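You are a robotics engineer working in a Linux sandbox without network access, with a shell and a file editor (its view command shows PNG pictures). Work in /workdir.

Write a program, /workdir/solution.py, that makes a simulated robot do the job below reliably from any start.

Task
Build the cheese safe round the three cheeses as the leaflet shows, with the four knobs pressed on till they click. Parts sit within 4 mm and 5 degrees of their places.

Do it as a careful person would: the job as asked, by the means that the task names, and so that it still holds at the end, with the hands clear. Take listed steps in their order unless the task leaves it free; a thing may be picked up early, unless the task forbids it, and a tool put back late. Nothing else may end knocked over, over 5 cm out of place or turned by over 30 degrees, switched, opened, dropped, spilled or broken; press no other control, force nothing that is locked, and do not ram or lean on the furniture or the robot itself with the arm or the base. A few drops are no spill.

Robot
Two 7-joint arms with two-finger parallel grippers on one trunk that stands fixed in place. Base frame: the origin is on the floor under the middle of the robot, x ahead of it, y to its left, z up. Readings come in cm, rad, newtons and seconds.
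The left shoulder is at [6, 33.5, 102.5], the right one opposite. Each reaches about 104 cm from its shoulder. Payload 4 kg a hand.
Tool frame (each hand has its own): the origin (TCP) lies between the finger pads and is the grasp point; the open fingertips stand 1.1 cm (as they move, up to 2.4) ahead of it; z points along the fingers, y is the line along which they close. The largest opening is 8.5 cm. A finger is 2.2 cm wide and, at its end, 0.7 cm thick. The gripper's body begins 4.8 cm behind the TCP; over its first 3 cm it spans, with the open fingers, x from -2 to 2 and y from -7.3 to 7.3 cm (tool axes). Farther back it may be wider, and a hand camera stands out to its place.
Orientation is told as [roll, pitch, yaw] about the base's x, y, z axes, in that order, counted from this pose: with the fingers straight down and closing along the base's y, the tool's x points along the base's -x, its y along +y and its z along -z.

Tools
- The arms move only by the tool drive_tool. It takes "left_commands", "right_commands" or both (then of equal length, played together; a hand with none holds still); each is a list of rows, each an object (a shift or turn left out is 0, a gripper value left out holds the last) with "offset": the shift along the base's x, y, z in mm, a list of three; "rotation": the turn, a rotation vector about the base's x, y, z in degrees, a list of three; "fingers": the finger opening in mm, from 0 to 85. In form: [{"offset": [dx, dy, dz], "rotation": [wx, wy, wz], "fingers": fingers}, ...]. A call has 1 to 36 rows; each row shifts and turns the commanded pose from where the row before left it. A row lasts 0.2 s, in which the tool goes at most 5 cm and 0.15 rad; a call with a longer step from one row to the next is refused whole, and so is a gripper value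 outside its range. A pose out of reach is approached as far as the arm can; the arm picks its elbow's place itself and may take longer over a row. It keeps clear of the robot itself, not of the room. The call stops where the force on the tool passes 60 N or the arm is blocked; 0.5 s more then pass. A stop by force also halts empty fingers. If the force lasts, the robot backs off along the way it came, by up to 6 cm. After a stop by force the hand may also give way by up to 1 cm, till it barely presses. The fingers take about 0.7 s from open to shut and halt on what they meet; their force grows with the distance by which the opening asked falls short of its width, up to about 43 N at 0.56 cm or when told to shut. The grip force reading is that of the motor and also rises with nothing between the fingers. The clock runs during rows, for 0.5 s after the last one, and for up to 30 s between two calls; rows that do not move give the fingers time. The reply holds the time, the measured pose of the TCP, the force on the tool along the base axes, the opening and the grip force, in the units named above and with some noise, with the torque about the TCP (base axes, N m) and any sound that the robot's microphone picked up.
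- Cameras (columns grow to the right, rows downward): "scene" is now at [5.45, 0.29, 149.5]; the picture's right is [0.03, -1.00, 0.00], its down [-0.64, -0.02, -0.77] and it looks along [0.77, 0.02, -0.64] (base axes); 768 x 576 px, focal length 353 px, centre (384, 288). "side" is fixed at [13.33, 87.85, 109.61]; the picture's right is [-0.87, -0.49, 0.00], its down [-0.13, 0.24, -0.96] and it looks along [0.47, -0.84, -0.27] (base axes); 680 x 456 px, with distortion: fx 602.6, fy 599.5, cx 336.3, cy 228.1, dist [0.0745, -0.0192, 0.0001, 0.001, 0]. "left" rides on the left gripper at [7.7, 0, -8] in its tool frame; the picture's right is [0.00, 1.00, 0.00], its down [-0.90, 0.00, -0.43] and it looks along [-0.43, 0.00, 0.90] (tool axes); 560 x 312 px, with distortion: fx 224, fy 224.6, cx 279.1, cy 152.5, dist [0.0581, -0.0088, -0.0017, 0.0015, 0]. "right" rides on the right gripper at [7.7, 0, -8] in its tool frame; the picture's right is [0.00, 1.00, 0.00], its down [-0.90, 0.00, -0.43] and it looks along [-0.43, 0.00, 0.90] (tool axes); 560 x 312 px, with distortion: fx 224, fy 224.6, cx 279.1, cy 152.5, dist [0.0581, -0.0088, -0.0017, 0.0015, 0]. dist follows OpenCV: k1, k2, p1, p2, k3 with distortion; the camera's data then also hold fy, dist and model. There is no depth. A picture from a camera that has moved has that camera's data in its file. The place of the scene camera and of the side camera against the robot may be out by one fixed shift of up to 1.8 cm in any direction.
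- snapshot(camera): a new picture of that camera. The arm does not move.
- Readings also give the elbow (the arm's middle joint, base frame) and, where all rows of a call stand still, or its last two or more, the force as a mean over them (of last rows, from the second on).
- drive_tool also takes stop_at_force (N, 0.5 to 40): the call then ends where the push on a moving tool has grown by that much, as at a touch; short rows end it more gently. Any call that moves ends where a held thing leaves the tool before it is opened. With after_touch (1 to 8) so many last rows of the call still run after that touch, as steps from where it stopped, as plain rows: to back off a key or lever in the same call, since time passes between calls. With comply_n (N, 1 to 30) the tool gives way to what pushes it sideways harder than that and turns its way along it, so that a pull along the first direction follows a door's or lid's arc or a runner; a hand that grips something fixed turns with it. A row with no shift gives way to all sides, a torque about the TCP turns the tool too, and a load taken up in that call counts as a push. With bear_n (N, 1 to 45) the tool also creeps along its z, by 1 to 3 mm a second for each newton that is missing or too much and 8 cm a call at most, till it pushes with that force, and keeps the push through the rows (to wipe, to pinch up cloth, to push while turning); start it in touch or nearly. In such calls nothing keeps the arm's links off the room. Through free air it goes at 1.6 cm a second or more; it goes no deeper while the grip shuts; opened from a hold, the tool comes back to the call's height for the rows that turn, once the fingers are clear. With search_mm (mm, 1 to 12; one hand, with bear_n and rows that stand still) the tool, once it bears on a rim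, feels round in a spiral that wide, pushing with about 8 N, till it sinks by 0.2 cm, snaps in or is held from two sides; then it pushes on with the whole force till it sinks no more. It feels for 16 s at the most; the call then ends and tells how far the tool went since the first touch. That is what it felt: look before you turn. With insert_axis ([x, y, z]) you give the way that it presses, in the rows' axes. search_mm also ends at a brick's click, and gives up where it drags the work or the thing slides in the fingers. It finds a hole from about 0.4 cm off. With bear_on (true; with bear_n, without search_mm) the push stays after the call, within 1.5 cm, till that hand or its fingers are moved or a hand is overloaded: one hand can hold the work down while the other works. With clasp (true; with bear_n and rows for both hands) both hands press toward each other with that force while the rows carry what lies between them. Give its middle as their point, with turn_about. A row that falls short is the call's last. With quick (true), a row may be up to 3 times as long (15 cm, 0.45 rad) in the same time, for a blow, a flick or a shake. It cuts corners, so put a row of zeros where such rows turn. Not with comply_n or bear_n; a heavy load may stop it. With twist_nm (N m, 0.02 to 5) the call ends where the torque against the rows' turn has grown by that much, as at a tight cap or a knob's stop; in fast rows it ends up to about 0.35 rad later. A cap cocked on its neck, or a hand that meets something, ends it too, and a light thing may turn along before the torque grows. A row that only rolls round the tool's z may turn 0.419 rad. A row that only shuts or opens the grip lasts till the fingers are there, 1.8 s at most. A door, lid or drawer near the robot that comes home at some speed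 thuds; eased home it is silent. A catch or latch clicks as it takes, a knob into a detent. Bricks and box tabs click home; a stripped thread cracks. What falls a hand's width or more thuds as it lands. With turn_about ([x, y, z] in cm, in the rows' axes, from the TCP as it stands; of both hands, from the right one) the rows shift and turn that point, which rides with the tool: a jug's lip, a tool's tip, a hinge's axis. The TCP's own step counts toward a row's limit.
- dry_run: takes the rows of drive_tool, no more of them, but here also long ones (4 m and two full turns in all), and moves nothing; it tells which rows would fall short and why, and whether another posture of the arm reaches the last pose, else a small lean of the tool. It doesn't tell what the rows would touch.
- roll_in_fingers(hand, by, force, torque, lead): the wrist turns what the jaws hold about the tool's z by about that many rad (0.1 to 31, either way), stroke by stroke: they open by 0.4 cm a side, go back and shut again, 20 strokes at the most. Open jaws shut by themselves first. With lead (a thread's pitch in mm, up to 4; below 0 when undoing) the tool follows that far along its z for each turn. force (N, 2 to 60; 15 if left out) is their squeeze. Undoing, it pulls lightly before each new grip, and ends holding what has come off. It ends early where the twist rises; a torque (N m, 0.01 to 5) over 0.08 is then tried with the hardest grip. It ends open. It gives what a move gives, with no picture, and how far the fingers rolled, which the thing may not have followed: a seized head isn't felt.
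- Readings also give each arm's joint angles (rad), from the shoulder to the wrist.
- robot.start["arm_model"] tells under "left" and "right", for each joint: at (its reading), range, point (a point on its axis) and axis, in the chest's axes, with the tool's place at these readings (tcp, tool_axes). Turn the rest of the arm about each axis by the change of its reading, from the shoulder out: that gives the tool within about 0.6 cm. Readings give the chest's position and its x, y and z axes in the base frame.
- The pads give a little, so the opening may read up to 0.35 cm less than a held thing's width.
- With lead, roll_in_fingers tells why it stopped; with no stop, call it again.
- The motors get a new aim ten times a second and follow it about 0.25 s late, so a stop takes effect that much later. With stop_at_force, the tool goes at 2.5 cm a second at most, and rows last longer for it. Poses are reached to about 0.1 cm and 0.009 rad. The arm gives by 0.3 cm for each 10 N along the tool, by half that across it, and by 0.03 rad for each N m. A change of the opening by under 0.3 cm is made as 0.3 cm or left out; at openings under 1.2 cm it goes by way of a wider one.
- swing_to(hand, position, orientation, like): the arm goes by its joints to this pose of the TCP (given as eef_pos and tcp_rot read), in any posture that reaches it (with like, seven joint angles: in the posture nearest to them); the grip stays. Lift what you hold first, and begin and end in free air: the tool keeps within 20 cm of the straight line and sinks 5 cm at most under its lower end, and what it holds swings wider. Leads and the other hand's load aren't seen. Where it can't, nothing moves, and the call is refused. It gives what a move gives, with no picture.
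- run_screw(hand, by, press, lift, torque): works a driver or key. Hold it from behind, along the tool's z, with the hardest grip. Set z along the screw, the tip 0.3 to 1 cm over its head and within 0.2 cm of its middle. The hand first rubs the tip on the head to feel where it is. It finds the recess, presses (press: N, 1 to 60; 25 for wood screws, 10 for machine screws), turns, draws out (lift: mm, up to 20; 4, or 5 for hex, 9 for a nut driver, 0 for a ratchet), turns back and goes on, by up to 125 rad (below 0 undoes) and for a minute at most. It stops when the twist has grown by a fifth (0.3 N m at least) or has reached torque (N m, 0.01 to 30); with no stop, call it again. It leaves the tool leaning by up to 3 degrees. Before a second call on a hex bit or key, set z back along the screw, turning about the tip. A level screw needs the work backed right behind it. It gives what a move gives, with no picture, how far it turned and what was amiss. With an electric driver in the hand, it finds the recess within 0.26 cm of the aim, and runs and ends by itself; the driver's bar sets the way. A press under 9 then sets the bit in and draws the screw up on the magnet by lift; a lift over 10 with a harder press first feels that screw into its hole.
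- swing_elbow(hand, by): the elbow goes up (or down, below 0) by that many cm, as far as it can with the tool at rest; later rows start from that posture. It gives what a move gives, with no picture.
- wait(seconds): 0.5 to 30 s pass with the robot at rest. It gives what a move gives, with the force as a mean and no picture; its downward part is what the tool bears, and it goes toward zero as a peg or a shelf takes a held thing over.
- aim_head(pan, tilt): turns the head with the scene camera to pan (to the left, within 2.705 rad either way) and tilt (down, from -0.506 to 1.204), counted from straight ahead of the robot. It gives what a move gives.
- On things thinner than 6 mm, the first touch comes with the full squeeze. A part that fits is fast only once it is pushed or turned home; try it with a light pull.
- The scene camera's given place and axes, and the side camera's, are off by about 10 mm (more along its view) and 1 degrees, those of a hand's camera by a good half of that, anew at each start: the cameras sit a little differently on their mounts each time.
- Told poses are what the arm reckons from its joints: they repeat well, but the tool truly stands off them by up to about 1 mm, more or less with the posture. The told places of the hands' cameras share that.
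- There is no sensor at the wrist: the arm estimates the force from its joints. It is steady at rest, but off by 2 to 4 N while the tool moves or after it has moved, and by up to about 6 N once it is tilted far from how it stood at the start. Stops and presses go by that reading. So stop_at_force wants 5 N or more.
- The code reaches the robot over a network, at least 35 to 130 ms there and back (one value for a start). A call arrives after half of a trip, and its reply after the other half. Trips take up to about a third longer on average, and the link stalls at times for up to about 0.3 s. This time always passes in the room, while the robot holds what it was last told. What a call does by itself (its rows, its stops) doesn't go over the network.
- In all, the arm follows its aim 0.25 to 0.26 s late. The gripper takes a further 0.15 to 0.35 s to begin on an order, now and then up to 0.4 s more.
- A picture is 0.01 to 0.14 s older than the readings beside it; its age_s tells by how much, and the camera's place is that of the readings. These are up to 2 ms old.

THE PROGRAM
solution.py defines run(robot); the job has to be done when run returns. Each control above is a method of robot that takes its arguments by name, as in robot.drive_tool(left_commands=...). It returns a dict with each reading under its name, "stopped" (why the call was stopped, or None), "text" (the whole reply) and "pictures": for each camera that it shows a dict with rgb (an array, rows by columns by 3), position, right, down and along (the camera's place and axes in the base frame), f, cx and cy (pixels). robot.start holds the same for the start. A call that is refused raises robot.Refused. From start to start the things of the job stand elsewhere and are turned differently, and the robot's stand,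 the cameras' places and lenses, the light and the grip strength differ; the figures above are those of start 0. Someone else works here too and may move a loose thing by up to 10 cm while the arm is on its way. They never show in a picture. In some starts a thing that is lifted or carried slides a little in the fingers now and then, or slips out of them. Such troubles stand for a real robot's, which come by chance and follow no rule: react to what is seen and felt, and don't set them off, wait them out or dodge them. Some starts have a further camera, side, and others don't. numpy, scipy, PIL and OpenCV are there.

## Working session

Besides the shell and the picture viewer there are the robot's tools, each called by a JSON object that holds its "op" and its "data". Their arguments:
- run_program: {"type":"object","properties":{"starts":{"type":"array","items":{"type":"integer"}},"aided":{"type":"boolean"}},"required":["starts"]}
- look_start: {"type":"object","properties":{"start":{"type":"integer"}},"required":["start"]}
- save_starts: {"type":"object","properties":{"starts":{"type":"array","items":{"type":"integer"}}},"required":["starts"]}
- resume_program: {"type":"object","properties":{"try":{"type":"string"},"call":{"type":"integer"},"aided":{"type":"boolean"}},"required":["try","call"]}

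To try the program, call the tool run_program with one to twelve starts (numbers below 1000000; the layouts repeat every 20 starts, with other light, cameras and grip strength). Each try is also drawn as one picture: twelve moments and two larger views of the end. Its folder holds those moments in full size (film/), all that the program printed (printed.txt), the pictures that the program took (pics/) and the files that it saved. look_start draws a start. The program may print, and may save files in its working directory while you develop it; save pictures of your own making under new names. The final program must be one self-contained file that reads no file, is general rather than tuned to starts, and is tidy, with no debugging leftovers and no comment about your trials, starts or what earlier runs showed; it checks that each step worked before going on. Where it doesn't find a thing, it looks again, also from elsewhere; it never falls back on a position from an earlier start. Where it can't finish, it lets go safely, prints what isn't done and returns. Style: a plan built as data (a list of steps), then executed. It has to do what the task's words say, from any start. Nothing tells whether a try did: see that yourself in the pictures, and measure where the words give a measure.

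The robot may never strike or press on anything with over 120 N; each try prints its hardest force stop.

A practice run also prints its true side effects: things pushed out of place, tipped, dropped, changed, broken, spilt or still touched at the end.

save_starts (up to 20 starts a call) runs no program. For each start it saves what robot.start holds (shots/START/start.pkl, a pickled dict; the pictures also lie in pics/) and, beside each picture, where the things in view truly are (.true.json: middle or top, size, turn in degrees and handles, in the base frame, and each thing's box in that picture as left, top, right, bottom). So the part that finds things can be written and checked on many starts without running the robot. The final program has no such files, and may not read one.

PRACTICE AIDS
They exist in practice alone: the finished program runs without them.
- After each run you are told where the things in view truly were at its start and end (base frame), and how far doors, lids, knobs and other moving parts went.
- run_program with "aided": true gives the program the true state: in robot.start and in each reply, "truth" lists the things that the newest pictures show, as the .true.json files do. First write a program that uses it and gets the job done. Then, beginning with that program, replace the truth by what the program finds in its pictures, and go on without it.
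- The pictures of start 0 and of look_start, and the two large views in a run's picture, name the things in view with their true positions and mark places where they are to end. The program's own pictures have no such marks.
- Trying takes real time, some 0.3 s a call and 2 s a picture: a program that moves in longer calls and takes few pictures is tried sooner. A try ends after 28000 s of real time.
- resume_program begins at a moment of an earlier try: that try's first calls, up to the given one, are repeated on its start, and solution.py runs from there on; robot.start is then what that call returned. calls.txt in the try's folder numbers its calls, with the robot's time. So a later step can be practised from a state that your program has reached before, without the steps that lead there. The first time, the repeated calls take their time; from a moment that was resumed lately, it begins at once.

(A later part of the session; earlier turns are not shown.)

```bash
cd /workdir && sed -n 272,612p dev/src/f_job.py
```

```text
                          for other, seen in leads[rough:] if other is kind and self.unclaimed(kind, seen.pose)]
                for seen in sorted(ranked, key=lambda s: -s.support):
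                    if seen.support and self.unclaimed(kind, seen.pose):
                        unsure = kind is GOUDA or kind is KNOB and self.knob_fell
                        self.loose.append(Part(kind, seen.pose, unsure=unsure))
            if not any(self.missing(kind) for kind in kinds):
                return
        raise Trouble("not found: " + ", ".join(kind.name for kind in kinds if self.missing(kind)))

    def see_attitude(self, knob):
        """A knob as it has come to rest, seen from close by; None if it isn't there."""
        arm, place = self.use(KNOB.hand), shift(*knob.pose[:2, 3], knob.ground)
        arm.fingers(WIDE)
        views = [view.among(self.bodies([knob])) for view in self.views_of(arm, apply(place, (0, 0, 1)), 17, TRAY, -15)]
        if not views:
            return None
        kind, seen = attitude_of(views, place)
        return Part(kind, seen.pose, knob.ground) if seen.support > SEEN else None

    def see_stray(self, view, kind, rough):
        """A post that one view shows, as several show it: it may rest on anything. None if they don't bear it out."""
        middle = rough @ shift(*kind.shape.patches[0][1].mean(0))
        sight = unit(view.eye - middle[:3, 3])
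        turns = [turn(y=slope) for slope in range(-12, 13, 6)] if kind.fallen else [turn(z=yaw) for yaw in every(90)]
        starts = [shift(*nearer * sight) @ middle @ turned @ inverse(middle) @ rough
                  for nearer in np.arange(-2, 2.1, 0.5) for turned in turns]
        views = [view, *self.views_of(self.arms[kind.hand], middle[:3, 3], 26)]
        views = [view.among(self.bodies()) for view in views]
        seen = best_fit(views, kind.shape, starts, kind.doubt * (1, 1, 5, 1, 1, 1), middle)
        if seen.support > 0.65 and seen.pose[2, 3] > TABLE - 0.8 and self.is_vacant(kind, seen.pose):
            return Part(kind, seen.pose, seen.pose[2, 3])
        return None

    def is_vacant(self, kind, pose):
        return not overlaps(kind.shape, pose, self.bodies() + [(FLOOR.shape, self.floor), (RACK, self.rack)])

    def find_stray_post(self):
        """Looks for a post that fell, and now stands or lies. It may have knocked the knobs over."""
        self.use(None)
        kinds = (POST, LYING_POST)
        leads = [seen.pose for kind, seen in self.hints(kinds) if self.unclaimed(kind, seen.pose)]
        for view, place in self.lookouts(self.arms[POST.hand], leads[:2] + [self.rack, self.floor]):
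            found = [(kind, seen) for kind in kinds for ground in (TRAY, TABLE + FLOOR_HEIGHT)
                     for seen in self.recognise(view, kind, place[:3, 3], 24, ground)
                     if self.unclaimed(kind, seen.pose)]
            kind, seen = max(found, key=lambda lead: lead[1].support, default=(None, None))
            post = seen and self.see_stray(view, kind, seen.pose)
            if post:
                self.loose = [replace(part, unsure=part.unsure or part.kind is KNOB) for part in self.loose] + [post]
                return

    def see_wax(self, gouda, place):
        """The gouda that stands at a place, turned as a slanting view shows its wax; None if no view does."""
        arm, rough = self.use(GOUDA.hand), Part(GOUDA, place, place[2, 3])
        arm.fingers(WIDE)
        stands = [arm.looking_at(apply(place, (beyond, 0, 1.3)), wrap(yaw_of(place) + across), 10, 27)
                  for beyond in (20, -20) for across in (90, -90)]
        for view in self.views_from(arm, sorted(stands, key=arm.slack, reverse=True)):
            view = view.among(self.bodies([gouda]))
            for seen in self.see_part(view, rough):
                pose = toward_wax(view, seen.pose)
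                if pose is not None:
                    return replace(rough, pose=pose)
        return None

    def survey(self, part):
        """Finds out which way up or round a loose part is. One that isn't there is forgotten."""
        seen = self.see_wax(part, at_level(part.pose, part.ground)) if part.kind is GOUDA else self.see_attitude(part)
        self.loose = [other for other in self.loose + [seen] if other and other is not part]

    def account_for(self, kind):
        """Looks till it is known where every part of a kind is, and which way up and round."""
        for _ in range(4):
            if self.missing(kind) and kind is POST:
                self.find_stray_post()
            if self.missing(kind):
                self.take_stock(kind.hand, [self.vacant[kind.name]] if kind.name in self.vacant else [])
            for part in [part for part in self.loose if part.unsure and part.kind.name == kind.name]:
                self.survey(part)
            if not self.missing(kind):
                return
        raise Trouble(f"not found: {kind.name}")


# ---------------------------------------------------------------- building

TIP_UP = 72     # a fallen knob that is turned so far settles on its next face


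@dataclass
class Grasp:
    name: str               # of the seat that the part is taken for
    part: Part
    arm: Arm
    grip: np.ndarray        # the tool in the part's frame
    seat: np.ndarray        # where the part is to go, in the floor's frame
    purpose: str = "seat"   # or for a part that has to go to a free place first: "tip up" or "move"
    pitch: float = 0.0      # how far the hand leans off a thin part's plane to reach it
    cost: float = 0.0
    in_hand: np.ndarray = None  # the part in the tool's frame, once it is held
    as_taken: np.ndarray = None

    @property
    def kind(self):
        return self.part.kind

    @property
    def tool(self):
        """The tool as it takes the part, which it draws upright."""
        pitch = slope_of(self.part.pose) if self.kind is LYING_POST else self.pitch
        return self.kind.handle(self.part.pose) @ turn(y=pitch) @ shift(z=-self.kind.hold) @ self.grip

    @property
    def pads(self):
        """The middle of the pads' hold, in the tool's frame."""
        return shift(z=pad_reach(self.kind.width) - self.kind.bite)

    def seen_in(self, views):
        """The held part's pose in the tool's frame, as the hand's own views show it; it may have slid."""
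        kind, turns = self.kind, self.kind.period > 0
        down = -views[-1].fingers[0][1][2, :3]
        drops = (0,) if kind.soft else np.arange(0, kind.reach_over - 0.3, 0.35)
        slid = [shift(*drop * down) @ shift(way) @ self.as_taken for drop in drops for way in (0, 0.4, -0.4, 0.8, -0.8)]
        spread = [0.2, 0.04, 0 if kind.soft else 0.12, 0.3, 1.0 * turns, 0.3 * turns]
        views = [view.from_hand() for view in views]
        still, *others = [fit(views, kind.shape, pose, spread, self.pads) for pose in [self.in_hand] + slid]
        others += [self.swivelled(views)] if kind is ROOF else []
        seen = best(others) if best(others).support > still.support + 0.05 else still
        if np.linalg.norm((seen.pose - self.as_taken)[:3, 3]) > 2:     # held by its very top, it may lean
            seen = best_fit(views, kind.shape, [seen.pose], [0.2, 0.1, 0.12, 4, 4, 1], self.pads)
        return seen.pose if seen.support > 0.3 else self.in_hand

    def swivelled(self, views):
        """The best sighting of a roof that has turned and tilted on its round handle."""
        spread = [0.2, 0.04, 0.2, 0.3, 3, 3]
        starts = [self.pads @ turn(0, *angles) @ inverse(self.pads) @ self.in_hand
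                  for angles in itertools.product(range(-8, 9, 4), repeat=2)]
        rough = best(fit(views, ROOF.shape, pose, spread, self.pads, (12, 8, 5, 3, 2)) for pose in starts)
        return best_fit(views, ROOF.shape, [rough.pose], spread, self.pads)

    def seen_from_side(self, view, tool):
        """The same for a pane, from a view of its face. It may also have swung when a corner of it caught.

        What is within the error of the other arm's camera does not count as a change.
        """
        pads, pane = tool @ self.pads, tool @ self.in_hand
        starts = [pads @ turn(y=angle) @ shift(way) @ inverse(pads) @ shift(z=-drop) @ pane
                  for angle in range(-40, 41, 5) for way in (0, 1.2, -1.2) for drop in (0, 0.7)]
        seen = best_fit([view], self.kind.face, starts, [0.8, 0.05, 0.6, 0, 3, 0], pads)
        if seen.support < SEEN:
            return self.in_hand
        change = inverse(pads) @ seen.pose @ inverse(pane) @ pads
        along_it, down, swing = change[0, 3], change[2, 3], rotation_vector(change)[1]
        change = shift(along_it * (abs(along_it) > 0.4), 0, down * (abs(down) > 0.3))
        change = change @ turn(y=swing * (abs(swing) > 1.5))
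        return self.pads @ change @ inverse(self.pads) @ self.in_hand

    def has_moved_to(self, in_hand):
        return np.linalg.norm((in_hand - self.in_hand)[:3, 3]) > 0.35

    def left_at(self, place):
        """The loose part that there is once it is let go at a place."""
        kind, foot = self.kind, shift(*apply(place, (0, 0, self.kind.hold)))
        if kind in (LYING_POST, FLAT_POST):
            return Part(POST, foot, foot[2, 3]) if self.purpose == "tip up" else Part(FLAT_POST, place, place[2, 3])
        pose = place if self.purpose == "seat" else at_level(foot, TRAY)
        return Part(kind, pose, self.part.ground, unsure=kind.name == KNOB.name)


class Job(Workplace):
    def __init__(self, robot):
        super().__init__(robot)
        self.held = None        # a grasp
        self.clicks_before = 0  # as the newest part came to the safe

    def get_ready(self):
        for arm in sorted(self.arms.values(), key=lambda arm: -arm.outward * arm.pose[1, 3]):
            arm.swing_home()
            arm.fingers(WIDE)
        self.link.call("aim_head", pan=0.0, tilt=0.95)

    # ---- bringing the floor within reach

    def is_handy(self, floor, most_lean):
        """Whether the arms reach every seat on a floor that stands there."""
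        def reaches(kind, seat, grip):
            low, arm = floor @ seat @ grip, self.arms[kind.hand]
            return min(arm.slack(low), arm.slack(at_level(low, CLEAR - 1.5 + grip[2, 3]))) >= 1

        return all(any(reaches(kind, seat, kind.grip(heading, lean))
                       for lean in LEANS if lean <= most_lean for heading in kind.headings)
                   for kind, seat in SEATS.values())

    def draw_floor_near(self):
        """Slides the bare floor toward the robot as long as the arms can't work over it and there is room."""
        for _ in range(4):
            if self.built or self.is_handy(self.floor, 20):
                return
            ways = np.arange(0, self.room_in_front() - 2, 0.5)
            if len(ways) < 3:
                return
            self.pull_floor(next((way for way in ways if self.is_handy(self.floor @ shift(-way), 15)), ways[-1]))

    def pull_floor(self, way):
        """Pulls with two fingertips behind the floor, if it is still there, and looks where it has got to."""
        arm, start = self.arms["right"], self.floor
        tips = [start @ hand_pose((11.9, 0, 1.3), 0, lean) @ shift(z=-pad_reach(WIDE)) for lean in range(15, 50, 5)]
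        behind = next((pose for pose in tips if arm.slack(shift(z=4) @ pose) > 0), tips[-1])
        arm.fingers(WIDE)
        arm.travel(shift(z=4) @ behind, CLEAR)
        if not arm.feel([behind], 12, 0.5):
            arm.feel([start @ shift(-way - 1.5) @ inverse(start) @ behind], 25, 0.5)
        arm.go(start @ shift(0.6, 0, 4) @ inverse(start) @ arm.pose)
        self.floor = start @ shift(-way)
        arm.travel(arm.looking_at(self.floor[:3, 3], 0, 10, 28), CLEAR)
        if not self.see_safe(arm.view(), 12):
            self.find_floor()

    # ---- taking a part

    def carry_height(self, grip):
        """The least height of the tool at which a part clears all others."""
        tallest = max([TABLE + 15] + [pose[2, 3] + shape.height for shape, pose in self.bodies()])
        return tallest + 0.8 + np.linalg.norm(grip[:3, 3])

    def reach(self, grasp, leaving):
        """The arm's slack on the way down to where a grasp leaves its part."""
        above = at_level(leaving, max(leaving[2, 3], self.carry_height(grasp.grip)))
        return min(grasp.arm.slack(leaving), grasp.arm.slack(above))

    def workable(self, ideas):
        """Of some grasps, those that the arm reaches at both ends without meeting anything, the best first.

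        Only to move a knob may the fingers come to rest on the rack.
        """
        options = []
        for grasp in ideas:
            part, kind, arm = grasp.part, grasp.kind, grasp.arm
            taking, leaving = grasp.tool, self.floor @ grasp.seat @ grasp.grip
            slack = min(arm.slack(taking), arm.slack(shift(z=max(kind.stands, 3)) @ taking), self.reach(grasp, leaving))
            if slack >= 0:
                cost = (grasp.cost + 2 * max(0, 2 - slack) + abs(heading_of(leaving) - heading_of(taking)) / 400
                        + 10 * max(0, arm.sticks_out(taking), arm.sticks_out(leaving))
                        + 6 * sum(np.cos(np.radians(heading_of(taking) - np.array(part.barred))) ** 2))
                options += [(cost, grasp, 0.4, []), (cost + 25, grasp, 0.15, [])]
                options += [(cost + 50, grasp, 0.15, [RACK])] * (grasp.purpose == "move")
        for cost, grasp, margin, ignored in sorted(options, key=lambda option: option[0]):
            part, kind = grasp.part, grasp.kind
            if (self.is_free(grasp.tool, kind.width + kind.play, margin, [part, *ignored])
                    and self.is_free(self.floor @ grasp.seat @ grasp.grip, kind.width + 0.8, margin, [part])):
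                yield replace(grasp, cost=cost)

    def free_spot(self, part, name):
        """A place with room round it, in the floor's frame: for a knob on the tray, for a post toward its corner."""
        if part.kind.name == POST.name:
            return shift(*0.35 * SEATS[name][1][:2, 3], FLOOR_HEIGHT)
        room = lambda place: min([6] + [apart(place, other.pose) for other in self.loose if other is not part])
        spot = max((self.rack @ shift(-5.5, y) for y in (0, 5, -5, 7.5, -7.5)), key=room)
        return inverse(self.floor) @ shift(*spot[:3, 3]) @ turn(z=yaw_of(part.pose))

    def seatings(self, part, name):
        kind, arm = part.kind, self.arms[part.kind.hand]
        return [Grasp(name, part, arm, kind.grip(heading, lean), SEATS[name][1] @ turn(z=way), "seat", pitch,
                      lean / 5 + abs(pitch))
                for heading, lean, pitch, way in itertools.product(kind.headings, kind.leans, kind.pitches, kind.ways)]

    def tippings(self, part, name):
        """The grasps that tip a fallen knob onto its next face, or a post that was laid flat onto its tenon."""
        kind, spot = part.kind, self.free_spot(part, name)
        if kind is FLAT_POST:
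            tipped = turn(y=-90) @ shift(z=-kind.hold)
            grips = [(shift(9) @ kind.grip(heading, lean), cost) for heading, lean, cost in ((180, 45, 0), (0, -35, 3))]
        else:
            tipped = shift(z=1.35) @ turn(y=-TIP_UP) @ shift(z=-kind.hold)
            grips = [(kind.grip(heading, lean), abs(lean) / 5) for heading in kind.headings for lean in kind.leans]
        return [Grasp(name, part, self.arms[kind.hand], grip, spot @ turn(z=way) @ tipped, "tip up", cost=cost)
                for grip, cost in grips for way in kind.ways]

    def cost_of_tipping(self, part, name, kind, place):
        """What it would take to tip a part up if it lay in another place."""
        later, moved = copy.copy(self), Part(kind, self.floor @ place)
        later.loose = [moved if other is part else other for other in self.loose]
        return next((grasp.cost for grasp in later.workable(later.tippings(moved, name))), 99)

    def layings(self, post, name):
        """The grasps, of either hand, that lay a toppled post flat on the floor so that it can be tipped up."""
        kind, ideas = post.kind, []
        for way in kind.ways:
            place = self.free_spot(post, name) @ turn(z=way) @ shift(-POST_MIDDLE)
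            cost = 50 + self.cost_of_tipping(post, name, FLAT_POST, place)
            for off, heading, lean in itertools.product((0, 1.7, -1.7, 3.4, -3.4), kind.headings, kind.leans):
                grip = shift(POST_MIDDLE + off) @ kind.grip(heading, lean)
                ideas += [Grasp(name, post, arm, grip, place, "move", cost=cost + abs(off) + abs(lean) / 5)
                          for arm in self.arms.values()]
        return ideas

    def moves(self, knob, name):
        """The grasps that move a knob to where it is easier to get at. A lying one is best taken by its ends."""
        kind, arm, lying, ideas = knob.kind, self.arms[KNOB.hand], knob.kind is LYING_KNOB, []
        for way in kind.ways:
            place = self.free_spot(knob, name) @ turn(z=way)
            cost = 50 + (self.cost_of_tipping(knob, name, kind, place) if lying else 0)
            for heading in every(15):
                askew = 10 * abs(np.cos(np.radians(heading))) * (1 + abs(np.sin(np.radians(heading))))
                ideas.append(Grasp(name, knob, arm, kind.grip(heading, 0), place, "move", cost=cost + askew * lying))
        return ideas

    def best_grasp(self, part, name):
        if part.kind in (LYING_POST, FLAT_POST):
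            tippings = self.tippings(part, name) if part.kind is FLAT_POST else []
            return next(self.workable(tippings + self.layings(part, name)), None)
        grasp = next(self.workable((self.tippings if part.kind.fallen else self.seatings)(part, name)), None)
        if part.kind.name == KNOB.name and (part.barred or not grasp or grasp.cost > 50):
            return next(self.workable(self.moves(part, name)), grasp)
        return grasp

    def choose(self, name):
        """The best grasp, of a part that has strayed from its tray if there is one, as that may be in the way.

        Parts that there seems to be no way to take are forgotten, so that they are looked for again.
        """
        sought = SEATS[name][0]
        self.account_for(sought)
        parts = [part for part in self.loose if part.kind.name == sought.name]
        options = [grasp for grasp in (self.best_grasp(part, name) for part in parts) if grasp]
        if not options:
            self.loose = [part for part in self.loose if part not in parts]
            raise Trouble(f"there is no way to take the {name} to its place")
        return min(options, key=lambda g: (g.part.ground == TRAY, g.cost + apart(g.part.pose, self.floor) / 100))

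    def approach(self, name):
        """Goes over a part and looks, till it is where the grasp expects it."""
        sought = SEATS[name][0]
        for _ in range(6):
            grasp = self.choose(name)
            part, kind, expected, arm = grasp.part, grasp.kind, grasp.tool, self.use(grasp.arm.side)
            arm.fingers(kind.width + kind.play)
            arm.travel(arm.within_reach(shift(z=kind.reach_over + 4.5) @ expected), CLEAR + 2)
            view = arm.view().among(self.bodies([part]))
            found = self.see_part(view, part)
            if not found:
```

```bash
cd /workdir && cat dev/src/g_plan.py && cat dev/src/c_parts.py
```

```text
# ---------------------------------------------------------------- the plan

ATTEMPTS = 6


@dataclass(frozen=True)
class Step:
    what: str
    action: Callable
    arguments: tuple = ()


def placed(kind, x, y, z, yaw=0.0):
    return kind, shift(x, y, z) @ turn(z=yaw)


def each(verb, action, *names):
    return [Step(f"{verb} the {name}", action, (name,)) for name in names]


POST_FOOT = FLOOR_HEIGHT - TENON
ROOF_FOOT = POST_FOOT + POST_TOP
KNOB_FOOT = ROOF_FOOT + ROOF_THICKNESS + 0.1

# Where the leaflet shows each part, in the floor's frame.
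SEATS = {"back left post": placed(POST, 7.2, 7.2, POST_FOOT, 0),
         "back right post": placed(POST, 7.2, -7.2, POST_FOOT, -90),
         "front left post": placed(POST, -7.2, 7.2, POST_FOOT, 90),
         "front right post": placed(POST, -7.2, -7.2, POST_FOOT, 180),
         "camembert": placed(CAMEMBERT, 2.4, 2.8, FLOOR_HEIGHT),
         "blue cheese wedge": placed(WEDGE, 2.4, -3.4, FLOOR_HEIGHT),
         "gouda block": placed(GOUDA, -3.4, 0, FLOOR_HEIGHT, -90),
         "left panel": placed(PANEL, 0, 7.2, FLOOR_HEIGHT, 90),
         "back panel": placed(PANEL, 7.2, 0, FLOOR_HEIGHT),
         "right panel": placed(PANEL, 0, -7.2, FLOOR_HEIGHT, 90),
         "roof": placed(ROOF, 0, 0, ROOF_FOOT),
         "door": placed(DOOR, -7.2, 0, FLOOR_HEIGHT),
         "back left knob": placed(KNOB, 7.8, 7.8, KNOB_FOOT),
         "back right knob": placed(KNOB, 7.8, -7.8, KNOB_FOOT),
         "front left knob": placed(KNOB, -7.8, 7.8, KNOB_FOOT),
         "front right knob": placed(KNOB, -7.8, -7.8, KNOB_FOOT)}

PLAN = [
    Step("move the arms aside", Job.get_ready),
    Step("find the floor", Job.find_floor),
    Step("bring the floor within reach", Job.draw_floor_near),
    Step("calibrate the left camera", Job.calibrate_camera, ("left",)),
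    Step("calibrate the right camera", Job.calibrate_camera, ("right",)),
    Step("find the cheeses and the roof", Job.take_stock, ("left",)),
    Step("find the posts, panels, door and knobs", Job.take_stock, ("right",)),
    Step("note where the rack is", Job.note_rack),
    *each("stand", Job.build_in, "back left post", "back right post", "front left post", "front right post"),
    *each("set down", Job.build_in, "camembert", "blue cheese wedge"),
    *each("set down", Job.build_in_gouda, "gouda block"),
    *each("check", Job.build_in, "camembert", "blue cheese wedge"),
    *each("slide in", Job.build_in, "left panel", "back panel", "right panel"),
    *each("put on", Job.build_in, "roof"),
    *each("slide in", Job.build_in, "door"),
    *each("press on", Job.fasten, "back left knob", "back right knob", "front left knob", "front right knob"),
    Step("take the hands clear", Job.use, (None,)),
]


def carry_out(job, step):
    """Tries a step till it works. Returns the last trouble if it never does."""
    last = None
    for _ in range(ATTEMPTS):
        try:
            if last:
                job.recover()
            step.action(job, *step.arguments)
            return None
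        except Trouble as trouble:
            last = trouble
    return last


def run(robot):
    job = Job(robot)
    for number, step in enumerate(PLAN):
        trouble = carry_out(job, step)
        if trouble:
            carry_out(job, Step("let go safely", Job.give_up))
            print(f"Stopped: {trouble}. Not done: " + "; ".join(s.what for s in PLAN[number:]))
            return
    print("The cheese safe is built.")

# A part's frame has its origin under its middle and z up. In the safe, x points to the back
# and y to the left, as the robot sees it.

TABLE = 74.0
TRAY = TABLE + 0.4
FLOOR_HEIGHT = 2.6
SOCKETS = oblong(14.4, 14.4)
TENON, POST_TOP, PIN_TIP = 1.7, 11.7, 14.1
POST_MIDDLE = (TENON + POST_TOP) / 2
PIN = (0.6, 0.6)
ROOF_HOLES = oblong(15.6, 15.6)
ROOF_THICKNESS = 1.2


def floor_shape():
    outline = rounded(19.0, 0.9)
    shape = Shape(1.5).block(outline, 0, FLOOR_HEIGHT).curve(at_height(outline, FLOOR_HEIGHT))
    for centre in SOCKETS:
        shape.polygon(at_height(oblong(1.26, 1.26, centre), FLOOR_HEIGHT), 0.35)
    shape.patch("dark", at_height(SOCKETS, FLOOR_HEIGHT))
    return shape.patch("oak", at_height(np.r_[circle(7.5, count=4), circle(3.5, count=4)], FLOOR_HEIGHT))


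def post_shape():
    """The pin stands toward +x and +y, the grooves face -x and -y."""
    h, g, d = 1.1, 0.34, 0.5
    outline = np.array([(h, h), (-h, h), (-h, g), (-d, g), (-d, -g), (-h, -g), (-h, -h),
                        (-g, -h), (-g, -d), (g, -d), (g, -h), (h, -h)])
    body = oblong(2 * h, 2 * h)
    shape = Shape(0.4).block(body, TENON, POST_TOP).polygon(at_height(outline, POST_TOP))
    shape.uprights([c for c in outline if abs(c).max() == h], TENON, POST_TOP, 0.9)
    shape.polygon(at_height(body, TENON))
    shape.turned([(0.4, POST_TOP), (0.4, PIN_TIP - 0.4), (0.22, PIN_TIP)], PIN, 0.3)
    shape.patch("walnut", at_height([(0.75, -0.75), (-0.75, 0.75), (-0.75, -0.75), (-0.1, -0.1)], POST_TOP))
    return shape.patch("beech", [(*PIN, PIN_TIP - 0.9)])


def lying_post_shape():
    """A post on any of its sides, with its foot over the origin and its top toward +x."""
    middle, length = (POST_MIDDLE, 0), POST_TOP - TENON
    shape = Shape(0.5).prism(oblong(length, 2.2, middle), 0, 2.2).prism(oblong(TENON, 1.2, (TENON / 2, 0)), 0.5, 1.7)
    for x in POST_MIDDLE + np.array([0, 2, -2, 4, -4]):
        shape.patch("walnut", [(x, y, 2.2) for y in (-0.6, 0, 0.6)])
    shape.patch("walnut", [(TENON / 2, 0, 1.7)])
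    return shape.patch("walnut", at_height(oblong(6, 5, middle), 2.2), present=False)


def pane_shape(height, colour, depth):
    outline = oblong(0.48, 13.24)
    shape = Shape(0.8).block(outline, 0, height).uprights(outline, height - 6, height)
    shape.polygon(at_height(outline, height))
    for y in (-6.62, 6.62):
        shape.line((-0.2, y, height), (0.2, y, height), 0.08)
    for y in (-6.2, -5.8, 5.8, 6.2):
        shape.telltale(colour, [(0, y, height)])
    shape.patch(colour, [(0, y, height - depth) for y in (-6, -3, 0, 3, 6)])
    return shape.patch(colour, [(0, y, height) for y in (-7.6, 7.6)], present=False)


def face_shape(height):
    """A pane as it shows from the side, with its window of gauze."""
    shape = Shape(0.6).prism(oblong(0.48, 13.24), 0, height)
    for x in (-0.24, 0.24):
        shape.polygon(np.c_[np.full(4, x), oblong(10.44, 7.0, (0, 4.9))])
    return shape


def dome(radius, height, fillet):
    return [(radius - fillet * (1 - np.cos(a)), height - fillet * (1 - np.sin(a)))
            for a in np.linspace(0, np.pi / 2, 5)]


def knob_shape():
    shape = Shape(0.22).turned([(0.92, 0), (1.03, 0.2)] + dome(1.03, 1.95, 0.52))
    shape.curve(at_height(circle(0.47), 0))
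    return shape.patch("brass", at_height(circle(0.5, count=5), 1.0))


def roof_shape():
    outline = rounded(18.2, 0.8)
    shape = Shape(1.2).block(outline, 0, ROOF_THICKNESS).curve(at_height(outline, ROOF_THICKNESS))
    for centre in ROOF_HOLES:
        shape.curve(at_height(circle(0.48, centre), ROOF_THICKNESS), 0.3)
    shape.polygon(at_height(oblong(0.83, 13.6, (-7.2, 0)), ROOF_THICKNESS), 0.7)
    shape.turned([(1.2, 2.1), (1.49, 2.4)] + dome(1.49, 4.2, 0.45), step=0.5)
    shape.patch("oak", at_height(oblong(9, 11), ROOF_THICKNESS))
    return shape.patch("walnut", [(0, 0, 3)])


def camembert_shape():
    shape = Shape(0.4).turned([(2.62, 0), (2.69, 0.1)] + dome(2.69, 2.57, 0.2))
    shape.patch("white", at_height(circle(1.7, count=6), 2.5))
    return shape.patch("white", at_height(circle(3.8, count=8), 2.5), present=False)


def wedge_shape():
    """The tip points to -x."""
    outline = np.array([(-2.59, 0.21), (-2.59, -0.21)] +
                       [(2.59 - 0.23 * s * s, 1.78 * s) for s in np.linspace(-1, 1, 5)])
    shape = Shape(0.35).block(outline, 0, 3.2).uprights(outline[[0, 1, 2, -1]], 0, 3.2, 0.6)
    shape.polygon(at_height(outline, 3.2)).polygon(at_height(outline, 0), 0.6)
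    shape.patch("cream", [(-1.3, 0, 3.2), (-0.3, 0, 3.2), (0.7, 0, 3.2), (1.7, 0.7, 3.2), (1.7, -0.7, 3.2)])
    return shape.patch("cream", at_height(circle(3.8, count=8), 3.2), present=False)


def gouda_shape():
    """The waxed end points to +x."""
    outline = oblong(4.6, 2.8)
    shape = Shape(0.35).block(outline, 0, 2.6).uprights(outline, 0, 2.6, 0.6)
    shape.polygon(at_height(outline, 2.6)).polygon(at_height(outline, 0), 0.6)
    return shape.patch("yellow", at_height(oblong(3, 1.4), 2.6))


def rack_shape():
    """The rack for the posts, the cleats for the panes behind it, and the rim of the tray round both."""
    outline, top = oblong(3.2, 20), 1.35
    shape = Shape(0.8).block(outline, 0, top).polygon(at_height(outline, top))
    for y in (-7.8, -2.6, 2.6, 7.8):
        shape.polygon(at_height(oblong(1.33, 1.33, (0, y)), top), 0.4)
    for centre in itertools.product((6.1, 10.1, 14.1, 18.1), (-4.2, 4.2)):
        shape.block(oblong(2.0, 1.7, centre), 0, 1.8)
    for x, y in ((-9.7, -11.8), (21.1, 11.8)):
        shape.block(oblong(0.6, 24, (x, 0)), 0, 0.8).block(oblong(31, 0.6, (5.7, y)), 0, 0.8)
    return shape.patch("beech", [(0, y, top) for y in (-5.2, 0, 5.2)])


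def pad_reach(opening):
    """How far the fingertips stand ahead of the TCP."""
    return np.sqrt(5.7 ** 2 - (opening / 2 - 0.5) ** 2) - 3.35


def finger_shape(opening):
    """The fingers and their links in the tool's frame, as far as the hand's camera sees them."""
    shape, tip, inner = Shape(), pad_reach(opening), opening / 2
    for side in (1, -1):
        shape.block(oblong(2.2, 1.4, (0, side * (inner + 0.85))), tip - 3.8, tip)
        shape.block(oblong(3.9, 4.6, (0, side * (inner + 2.3))), -9, tip - 3.6)
    return shape


@cache
def hand_points(opening):
    """Points all over the hand, in the tool's frame."""
    tip, inner = pad_reach(opening), opening / 2
    knuckle = np.array([inner + 2.55, tip - 5.1])
    links = [((inner + 0.35, tip - 0.3), (inner + 0.7, tip - 0.9), 0.35, 1.1),
             ((inner + 0.7, tip - 0.9), (inner + 0.7, tip - 3.7), 0.7, 1.1),
             ((inner + 0.8, tip - 3.9), knuckle, 0.6, 1.4),
             (knuckle, (5.5 + 0.08 * opening, -6.4 - 0.27 * opening), 0.6, 1.4),
             ((inner + 0.75, tip - 4.45), (1.3, -7.7), 0.6, 2.0)]
    half = [(x, y, z) for a, b, radius, depth in links for centre in np.linspace(a, b, 6)
            for y, z in circle(radius, centre, 8) for x in np.linspace(-depth, depth, int(depth / 0.3) + 2)]
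    for box in (((-5.5, 0, -12), (4, 4.5, -8)), ((6.3, 0, -11.7), (10, 1.3, -8)), ((3, 0, -17), (8, 4.8, -13))):
        half += itertools.product(*(np.linspace(a, b, int((b - a) / 0.9) + 2) for a, b in zip(*box)))
    wrist = [at_height(circle(4.7), z) for z in np.arange(-13, -32, -1.5)]
    return np.concatenate([half, np.array(half) * (1, -1, 1), *wrist])


LEANS = (0, 5, 10, 15, 20, 25, 30)
SEEN = 0.42     # the least support that counts as a sighting


@dataclass(frozen=True)
class Kind:
    """A kind of part, and how it is handled."""
    name: str
    shape: Shape
    hand: str
    count: int
    period: float           # the turn after which it looks the same from above; 0 if it is round
    yaw_step: float         # of the search
    evidence: float = SEEN  # the support that it takes where it stands; a plain shape needs more
    hold: float = 0.0       # the height at which the pads take it
    bite: float = 0.0       # how far the fingertips reach below that
    width: float = 0.0      # between the pads
    headings: tuple = ()    # where on it the hand's camera may stand
    leans: tuple = LEANS    # how far the hand may raise its camera's side
    pitches: tuple = (0,)   # how far it may lean sideways to reach a thin part
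    face: Shape = None      # of a pane, which the camera of the hand that holds it sees edge on only
    ways: tuple = (0,)      # the turns in which it may be seated
    play: float = 1.8       # how much wider the fingers open round it
    soft: float = 0.0       # if a firm grip would dent it: the force that carries it, in newtons
    stands: float = 0.0     # how far it rises till it is free of what it stands in
    entry: float = 0.0      # the height over its seat at which it meets the safe
    glance: tuple = (0, 0, 7)   # from there: toward the camera, sideways and up, for the last look
    wobble: float = 0.0     # how far it may lean where it stands
    fallen: bool = False    # whether this is how it lies after a fall

    @property
    def doubt(self):
        """How far off a first guess at a standing part may be."""
        return np.array([0.5, 0.5, 0.1, self.wobble, self.wobble, 4 * (self.period > 0)])

    @property
    def reach_over(self):
        """How far the fingertips reach below its top."""
        return self.shape.height - self.hold + self.bite

    def handle(self, pose):
        """The upright frame at the point where the pads take a part that has this pose."""
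        return shift(*apply(pose, (0, 0, self.hold))) @ turn(z=yaw_of(pose))

    def sits(self, place, seen):
        """Whether it is seen on its seat. Only a cheese can stand a little off; the rest fit or don't."""
        off = inverse(self.handle(place)) @ self.handle(seen)
        aside = abs(off[0, 3]) if self.face else np.linalg.norm(off[:2, 3])
        return aside < (0.22 if self.soft else 0.6) and abs(off[2, 3]) < 0.45 and abs(yaw_of(off)) < 3

    def around(self, guess):
        """Poses to fit from. A pane's long edges fit nearly as well anywhere along it."""
        ways = itertools.product((0, 0.3, -0.3, 0.6, -0.6), range(-5, 6)) if self.face else [(0, 0)]
        return [guess @ shift(*way) for way in ways]

    def attitudes(self, about=0.0):
        yaws = np.arange(-self.period / 2, self.period / 2, self.yaw_step)
        return [turn(z=about + yaw) for yaw in yaws] or [np.eye(4)]

    def grip(self, heading, lean):
        """The tool in the part's frame. A leaning hand takes it higher, to keep its tips off the ground."""
        height = self.hold + min(np.sin(np.radians(abs(lean))), self.bite - 0.2)
        return hand_pose((0, 0, height), heading, lean) @ shift(z=self.bite - pad_reach(self.width))


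def every(step):
    return tuple(range(0, 360, step))


FLOOR = Kind("floor", floor_shape(), "right", 1, 90, 4)
POST = Kind("post", post_shape(), "right", 4, 360, 15, evidence=0.5, hold=10.0, bite=1.5, width=2.2,
            headings=every(90), stands=2.2, entry=TENON, glance=(-1.5, 0, 2.5), wobble=2)
PANEL = Kind("panel", pane_shape(9.8, "ivory", 0.05), "right", 3, 180, 3, evidence=0.6, hold=9.2, bite=0.7, width=0.48,
             headings=(90, 270), pitches=(0, 3, -3, 6, -6, 9, -9), face=face_shape(9.8),
             ways=(0, 180), play=1.2, stands=2.5, entry=10.0, glance=(0, 3.5, 3), wobble=2)
DOOR = replace(PANEL, name="door", shape=pane_shape(13.4, "green", 0.8), face=face_shape(13.4), count=1, hold=12.7,
               bite=0.8, ways=(0,), play=1.8, entry=11.2, glance=(0, 3.5, 2), wobble=4)
KNOB = Kind("knob", knob_shape(), "right", 4, 0, 360, hold=1.1, bite=0.7, width=2.04, headings=every(45),
            ways=every(30), entry=1.2, glance=(-2.5, 0, 1.5))
ROOF = Kind("roof", roof_shape(), "left", 1, 360, 4, hold=3.1, bite=1.1, width=2.98, headings=every(90),
            entry=2.4, glance=(0, 15, 1.5))
CAMEMBERT = Kind("camembert", camembert_shape(), "left", 1, 0, 360, hold=1.7, bite=0.8, width=5.3,
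                 headings=every(45), ways=every(30), soft=1.6)
WEDGE = Kind("wedge", wedge_shape(), "left", 1, 360, 10, hold=1.9, bite=1.0, width=5.2, headings=(90, 270),
             soft=1.2)
GOUDA = Kind("gouda", gouda_shape(), "left", 1, 180, 10, hold=1.7, bite=0.8, width=2.8, headings=(0, 180),
             soft=1.2)
UPTURNED_KNOB = replace(KNOB, shape=KNOB.shape.moved(shift(z=1.95) @ turn(y=180)), hold=1.05, leans=(-30, 0, 42),
                        wobble=8, fallen=True)
LYING_KNOB = replace(UPTURNED_KNOB, shape=KNOB.shape.moved(shift(-0.97, 0, 1.03) @ turn(y=90)), period=360, yaw_step=15,
                     headings=every(90), wobble=0)
LYING_POST = replace(POST, shape=lying_post_shape(), yaw_step=6, evidence=0.55, hold=1.1, bite=0.8, headings=(0, 180),
                     leans=(0, 15, -15, 30, -30), ways=every(15), stands=0, wobble=8, fallen=True)
FLAT_POST = replace(LYING_POST, wobble=0)
RACK = rack_shape()
PARTS = (POST, KNOB, DOOR, PANEL, ROOF, GOUDA, CAMEMBERT, WEDGE)
```

```bash
cd /workdir && cat dev/src/d_vision.py
```

```text
# ---------------------------------------------------------------- seeing

EDGE_ERROR = 0.5    # pixels
FAINT_EDGE = 0.02   # change per pixel, as a share of the brightness
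BEARINGS = 12       # the edge directions that the search tells apart

# The bounds of log(red / green), log(green / blue) and log(brightness / that of the wood in view).
COLOURS = {"dark": ((-9, -9, -9), (9, 9, -0.7)),
           "oak": ((0.2, 0.33, -0.6), (0.45, 0.7, 0.3)),
           "walnut": ((0.19, 0.13, -2.6), (1.0, 0.9, -0.38)),
           "beech": ((0.08, 0.22, -0.7), (0.28, 0.55, 0.45)),
           "ivory": ((0.0, 0.04, 0.15), (0.13, 0.26, 1.0)),
           "green": ((-1.5, -0.1, -2.5), (-0.11, 1.5, 0.1)),
           "brass": ((0.0, 0.75, -1.3), (0.6, 9, 0.4)),
           "white": ((0.0, 0.0, 0.12), (0.12, 0.13, 1.0)),
           "cream": ((-0.03, 0.14, -0.03), (0.14, 0.42, 0.9)),
           "yellow": ((0.0, 0.55, -0.2), (0.36, 1.4, 0.7))}
TABLE_TONE = (0.215, 0.355)     # the first two of these for the table's wood, seen without a colour cast


def sample(image, pixels, outside=0):
    return cv2.remap(image, pixels.astype(np.float32), None, cv2.INTER_LINEAR, borderValue=(outside,) * 3)


def plain_tones(image):
    smooth = cv2.GaussianBlur(image.astype(np.float32), (0, 0), 0.6) + 4
    red, green, blue = np.log(smooth).transpose(2, 0, 1)
    return np.dstack([red - green, green - blue, np.log(smooth.mean(2))])


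def cast_of(image):
    """A camera's colour cast, from a picture in which the table is most of what is bright and yellowish."""
    tones = plain_tones(image).reshape(-1, 3)
    bright = tones[tones[:, 2] >= np.percentile(tones[:, 2], 40)]
    table = bright[bright[:, 1] >= np.percentile(bright[:, 1], (5, 95)).mean()]
    return np.percentile(table[:, :2], 40, axis=0) - TABLE_TONE


def without_cast(image, cast):
    """What is overexposed stays white."""
    gains = np.exp([-cast[0], 0, cast[1]])
    return np.minimum(image * gains / gains.min(), 255)


def tones_of(image):
    """Each pixel in the terms of COLOURS."""
    tones = plain_tones(image)
    wood = (tones[..., 0] > 0.08) & (tones[..., 1] > 0.28) & (tones[..., 2] > np.percentile(tones[..., 2], 30))
    tones[..., 2] -= min(np.median(tones[..., 2][wood]) if wood.any() else 5.0, 5.2)
    return tones


def edginess_of(image):
    """For each direction and pixel, how clearly an edge runs there, from 0 to 1."""
    smooth = cv2.GaussianBlur(image, (0, 0), 0.7)
    faint = 1.5 * FAINT_EDGE * (np.linalg.norm(cv2.blur(smooth, (5, 5)), axis=2) + 60)
    dx, dy = (cv2.Sobel(smooth, -1, k, 1 - k, scale=1 / 8) for k in (1, 0))
    xx, xy, yy = (cv2.GaussianBlur((a * b).sum(2), (0, 0), 0.8) for a, b in ((dx, dx), (dx, dy), (dy, dy)))
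    angles = np.arange(BEARINGS, dtype=np.float32)[:, None, None] * 2 * np.pi / BEARINGS
    return np.maximum((xx - yy) * np.cos(angles) + 2 * xy * np.sin(angles), 0) / (xx + yy + faint ** 2)


class View:
    """One picture and its camera. `blockers` are the (shape, pose) pairs that may hide things.

    Without a calibrated mount the view is rough: things may seem to stand higher or lower than they do.
    """

    def __init__(self, picture, mount=None, fingers=()):
        self.image = picture["rgb"].astype(np.float32)
        self.size = np.array(self.image.shape[1::-1])
        self.told = shift(*picture["position"])
        self.told[:3, :3] = np.array([picture["right"], picture["down"], picture["along"]]).T
        self.rough = mount is None
        self.camera = self.told if self.rough else self.told @ mount
        self.focal = np.array([picture["f"], picture.get("fy", picture["f"])])
        self.centre = np.array([picture["cx"], picture["cy"]])
        self.distortion = picture.get("dist", np.zeros(5))
        self.fingers = self.blockers = list(fingers)
        self.tones, self.edginess = tones_of(self.image), edginess_of(self.image)

    @property
    def eye(self):
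        return self.camera[:3, 3]

    def among(self, blockers):
        """The same view, with more things in it that may hide a shape."""
        view = copy.copy(self)
        view.blockers = self.blockers + list(blockers)
        return view

    def from_hand(self):
        """The same view in the frame of the tool that carries the camera."""
        view, (fingers, tool) = copy.copy(self), self.fingers[0]
        view.camera = inverse(tool) @ self.camera
        view.fingers = view.blockers = [(fingers, np.eye(4))]
        return view

    def project(self, points, camera=None):
        camera = self.camera if camera is None else camera
        local = (points - camera[:3, 3]) @ camera[:3, :3]
        depth = np.maximum(local[..., 2], 1e-3)
        x, y = local[..., 0] / depth, local[..., 1] / depth
        k1, k2, p1, p2, _ = self.distortion
        r2 = np.minimum(x * x + y * y, 3.0)
        swell = 1 + r2 * (k1 + k2 * r2)
        return np.stack([x * swell + 2 * p1 * x * y + p2 * (r2 + 2 * x * x),
                         y * swell + 2 * p2 * x * y + p1 * (r2 + 2 * y * y)], -1) * self.focal + self.centre

    def unhidden(self, shape, pose, points):
        """Which of a shape's own points neither it nor anything else hides."""
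        clear = ~shape.hides(apply(inverse(pose), self.eye), points, -0.02)
        for other, place in self.blockers:
            local = inverse(place)
            clear &= ~other.hides(apply(local, self.eye), apply(local @ pose, points), 0.12)
        return clear

    def edges(self, shape, pose):
        """The visible edge points of a shape, their pixels and the normals there."""
        points, directions = shape.edges(apply(inverse(pose), self.eye))
        pixels = self.project(apply(pose, points))
        run = self.project(apply(pose, points + 0.05 * directions)) - pixels
        keep = self.unhidden(shape, pose, points) & ((pixels > 3) & (pixels < self.size - 4)).all(1)
        return points[keep], pixels[keep], unit(run[keep]) @ np.array([[0, 1.0], [-1, 0]])

    def likeness(self, colour, points):
        """How well the picture has this colour at these points, from 0 to 1."""
        tones = sample(self.tones, self.project(points), outside=99)
        low, high = COLOURS[colour]
        beyond = (tones - np.clip(tones, low, high)) / (0.05, 0.07, 0.15)
        likeness = np.exp(-0.5 * (beyond ** 2).sum(-1))
        for shape, pose in self.fingers:
            alike, local = likeness > 0.05, inverse(pose)
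            likeness[alike] *= ~shape.hides(apply(local, self.eye), apply(local, points[alike]), 0)
        return likeness


class Marks:
    """Where the edges of a shape were found in a view, within `reach` pixels of a pose."""

    def __init__(self, view, shape, pose, reach):
        self.view = view
        self.points, pixels, self.normals = view.edges(shape, pose)
        self.tried = len(pixels)
        offsets, found = self.trace(pixels, reach) if self.tried else (np.zeros(0), np.zeros(0, bool))
        self.places = ((pixels * self.normals).sum(1) + offsets)[found]
        self.points, self.normals = self.points[found], self.normals[found]

    def trace(self, pixels, reach):
        steps = np.arange(-reach - 1.5, reach + 1.6, 0.5)
        across = pixels[:, None] + steps[:, None] * self.normals[:, None]
        sideways = self.normals[:, None, ::-1] * (1, -1)
        colours = sum(sample(self.view.image, across + k * sideways) for k in (-1, 0, 1)) / 3
        slope = np.linalg.norm(colours[:, 4:] - colours[:, :-4], axis=2) / 2
        before, here, after = slope[:, :-2], slope[:, 1:-1], slope[:, 2:]
        steps = steps[3:-3]
        crests = np.where((here >= before) & (here > after), here, 0)
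        chosen = (crests * np.exp(-(steps / reach) ** 2)).argmax(1)
        before, here, after, crest = (a[np.arange(len(chosen)), chosen] for a in (before, here, after, crests))
        between = 0.25 * (before - after) / np.minimum(before - 2 * here + after, -1e-6)
        brightness = np.linalg.norm(colours, axis=2).mean(1) + 60
        return steps[chosen] + np.clip(between, -0.5, 0.5), crest > FAINT_EDGE * brightness

    def errors(self, pose, camera=None):
        pixels = self.view.project(apply(pose, self.points), camera)
        return ((pixels * self.normals).sum(1) - self.places) / EDGE_ERROR


@dataclass
class Sighting:
    pose: np.ndarray
    support: float      # the share of the expected edges that were found


def best(sightings):
    return max(sightings, key=lambda seen: seen.support)


def fit(views, shape, pose, spread, pivot=None, reaches=(4, 3, 2, 2)):
    """Moves a shape onto the edges in the views, by about `spread` in the pivot's frame."""
    pivot = pose if pivot is None else pivot
    local = inverse(pivot) @ pose
    total = np.zeros(6)
    for reach in reaches:
        marks = [Marks(view, shape, pivot @ nudge(total) @ local, reach) for view in views]
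        errors = lambda six: np.concatenate([m.errors(pivot @ nudge(six) @ local) for m in marks])
        if sum(len(m.places) for m in marks) < 8:
            return Sighting(pose, 0.0)
        total = solve(errors, spread, start=total)
    support = np.exp(-errors(total) ** 2 / 4).sum() / sum(m.tried for m in marks)
    return Sighting(pivot @ nudge(total) @ local, support)


def best_fit(views, shape, poses, spread, pivot=None):
    """Fits from each pose, then from beside the best so far, which may have caught on the wrong edges."""
    seen = best(fit(views, shape, pose, spread, pivot) for pose in poses)
    for axis, sign in itertools.product((5, 0, 1, 2), (0.6, -0.6)):
        if spread[axis] > 0.15:
            about = seen.pose if pivot is None else pivot
            beside = about @ nudge(sign * np.eye(6)[axis] * spread) @ inverse(about) @ seen.pose
            other = fit(views, shape, beside, spread, pivot)
            seen = other if other.support > seen.support + 0.01 else seen
    return seen


def colour_match(view, shape, pose):
    def share(colour, points, present=True):
        likeness = view.likeness(colour, apply(pose, points)[None]).mean()
        return likeness if present else 1 - 0.5 * likeness

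    telltales = [0.5 + 0.5 * share(*patch) for patch in shape.telltales if view.unhidden(shape, pose, patch[1]).all()]
    return np.prod([share(*patch) for patch in shape.patches]) ** (1 / len(shape.patches)) * np.prod(telltales)


def in_frame(view, shape, pose):
    """The share of a shape's edges that lies inside the picture."""
    pixels = view.project(apply(pose, shape.edges(apply(inverse(pose), view.eye))[0]))
    return ((pixels > 3) & (pixels < view.size - 4)).all(1).mean()


def search(view, shape, centre, radius, attitudes, count):
    """The likeliest rough poses of a shape that rests in one of the attitudes near the centre."""
    distance = np.linalg.norm(view.eye - centre)
    step = 1.5 * distance / view.focal[0]
    inner = int(radius / step)
    rim = int(max(np.linalg.norm(points, axis=1).max() for _, points, _ in shape.patches) / step) + 1
    ticks = np.arange(-inner - rim, inner + rim + 1) * step
    grid = np.dstack(np.meshgrid(ticks, ticks, 0, indexing="ij")) + centre

    @cache
    def plan(colour, height):
        return view.likeness(colour, grid + (0, 0, height))

    span, found = 2 * inner + 1, []
    for attitude in attitudes:
        colours = 1
        for colour, points, present in shape.patches:
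            share = 0
            for x, y, z in apply(attitude, points):
                i, j = rim + round(x / step), rim + round(y / step)
                share += plan(colour, round(z, 1))[i:i + span, j:j + span] / len(points)
            colours *= np.maximum(share if present else 1 - 0.5 * share, 0) ** (1 / len(shape.patches))
        likely = colours > max(0.5, 0.7 * colours.max())
        places, colours = grid[rim:-rim, rim:-rim][likely], colours[likely]
        tiles = np.round((places - centre)[:, :2] / (0.25 * distance)) @ (1, 1000)
        for tile in np.unique(tiles):
            here = places[tiles == tile]
            scores = edge_match(view, shape, attitude, here) * colours[tiles == tile]
            found += [(scores[k], shift(*here[k]) @ attitude) for k in peaks(scores, here, count)]
    poses = []
    for score, pose in sorted(found, key=lambda entry: -entry[0]):
        if score > 0.1 and all(apart(pose, p) > 1 or np.trace(pose.T[:3, :3] @ p[:3, :3]) < 2.99 for p in poses):
            poses.append(pose)
            if len(poses) == count:
                break
    return poses


def edge_match(view, shape, attitude, places):
    """How well a shape's edges lie on the picture's, at each of some places near each other."""
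    points, _, normals = view.edges(shape, shift(*places.mean(0)) @ attitude)
    if len(points) < 8:
        return np.zeros(len(places))
    some = slice(None, None, len(points) // 70 + 1)
    pixels = view.project(places[:, None] + apply(attitude, points[some]))
    column, row = np.clip(pixels.round().astype(int), 0, view.size - 1).transpose(2, 0, 1)
    bearing = np.round(np.arctan2(normals[some, 1], normals[some, 0]) / np.pi * BEARINGS).astype(int) % BEARINGS
    return view.edginess[bearing, row, column].mean(1)


def peaks(scores, places, count):
    """The indices of the highest scores that lie apart from each other."""
    scores = scores.copy()
    while count and scores.max() > 0:
        top = scores.argmax()
        scores[np.linalg.norm(places - places[top], axis=1) < 1] = 0
        count -= 1
        yield top


def overlaps(shape, pose, others):
    """Whether a shape would stand in the place of one of the other (shape, pose) pairs."""
    points = apply(pose, np.concatenate([points for _, points, present in shape.patches if present]))
    return any(other.holds(apply(inverse(place), points), 0.35) for other, place in others)


def judge(view, kind, pose):
    """Fits a part that stands about there, and scores it by its edges and colours."""
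    shape = kind.shape
    seen = fit([view], shape, pose, kind.doubt, shift(*apply(pose, shape.patches[0][1]).mean(0)), (3, 2, 2))
    seen.support *= np.sqrt(colour_match(view, shape, seen.pose)) * min(1, in_frame(view, shape, seen.pose) / 0.85)
    return seen


def detect(view, kind, centre, radius, count=1, guesses=(), attitudes=None):
    """Searches, fits and ranks: the best distinct sightings of a kind of part."""
    attitudes = attitudes or kind.attitudes()
    poses = [*guesses, *search(view, kind.shape, np.asarray(centre, float), radius, attitudes, 8 * count + 12)]
    distinct = []
    for seen in sorted((judge(view, kind, pose) for pose in poses), key=lambda s: -s.support):
        if len(distinct) < count and not overlaps(kind.shape, seen.pose, [(kind.shape, s.pose) for s in distinct]):
            beside = [at_level(kind.handle(seen.pose), centre[2]) @ shift(*way)
                      for way in np.r_[circle(0.3, count=4), circle(0.7, count=4)]]
            distinct.append(best([seen] + [judge(view, kind, pose) for pose in beside]))
    return distinct


def calibrate(views, shape, poses):
    """How a hand's camera truly sits on its mount, and the pose of the level shape that the views show."""
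    marks = [Marks(view, shape, pose, 2) for view, pose in zip(views, poses)]
    guess = shift(*np.mean([pose[:2, 3] for pose in poses], 0), TABLE) @ turn(z=yaw_of(poses[0]))

    def errors(x):
        return np.concatenate([m.errors(shift(*x[12 + 3 * k:15 + 3 * k]) @ guess @ nudge(x[6:12]),
                                        m.view.told @ nudge(x[:6])) for k, m in enumerate(marks)])

    spread = np.array([0.6, 0.6, 1.2] + [0.7] * 3 + [2, 2, 0.05, 0, 0, 3] + [0.025] * (3 * len(views)))
    x = solve(errors, spread, start=solve(lambda x: errors(x) / 30, spread * 30), rounds=8)
    return nudge(x[:6]), guess @ nudge(x[6:12]), abs(x[12:]).max()
```

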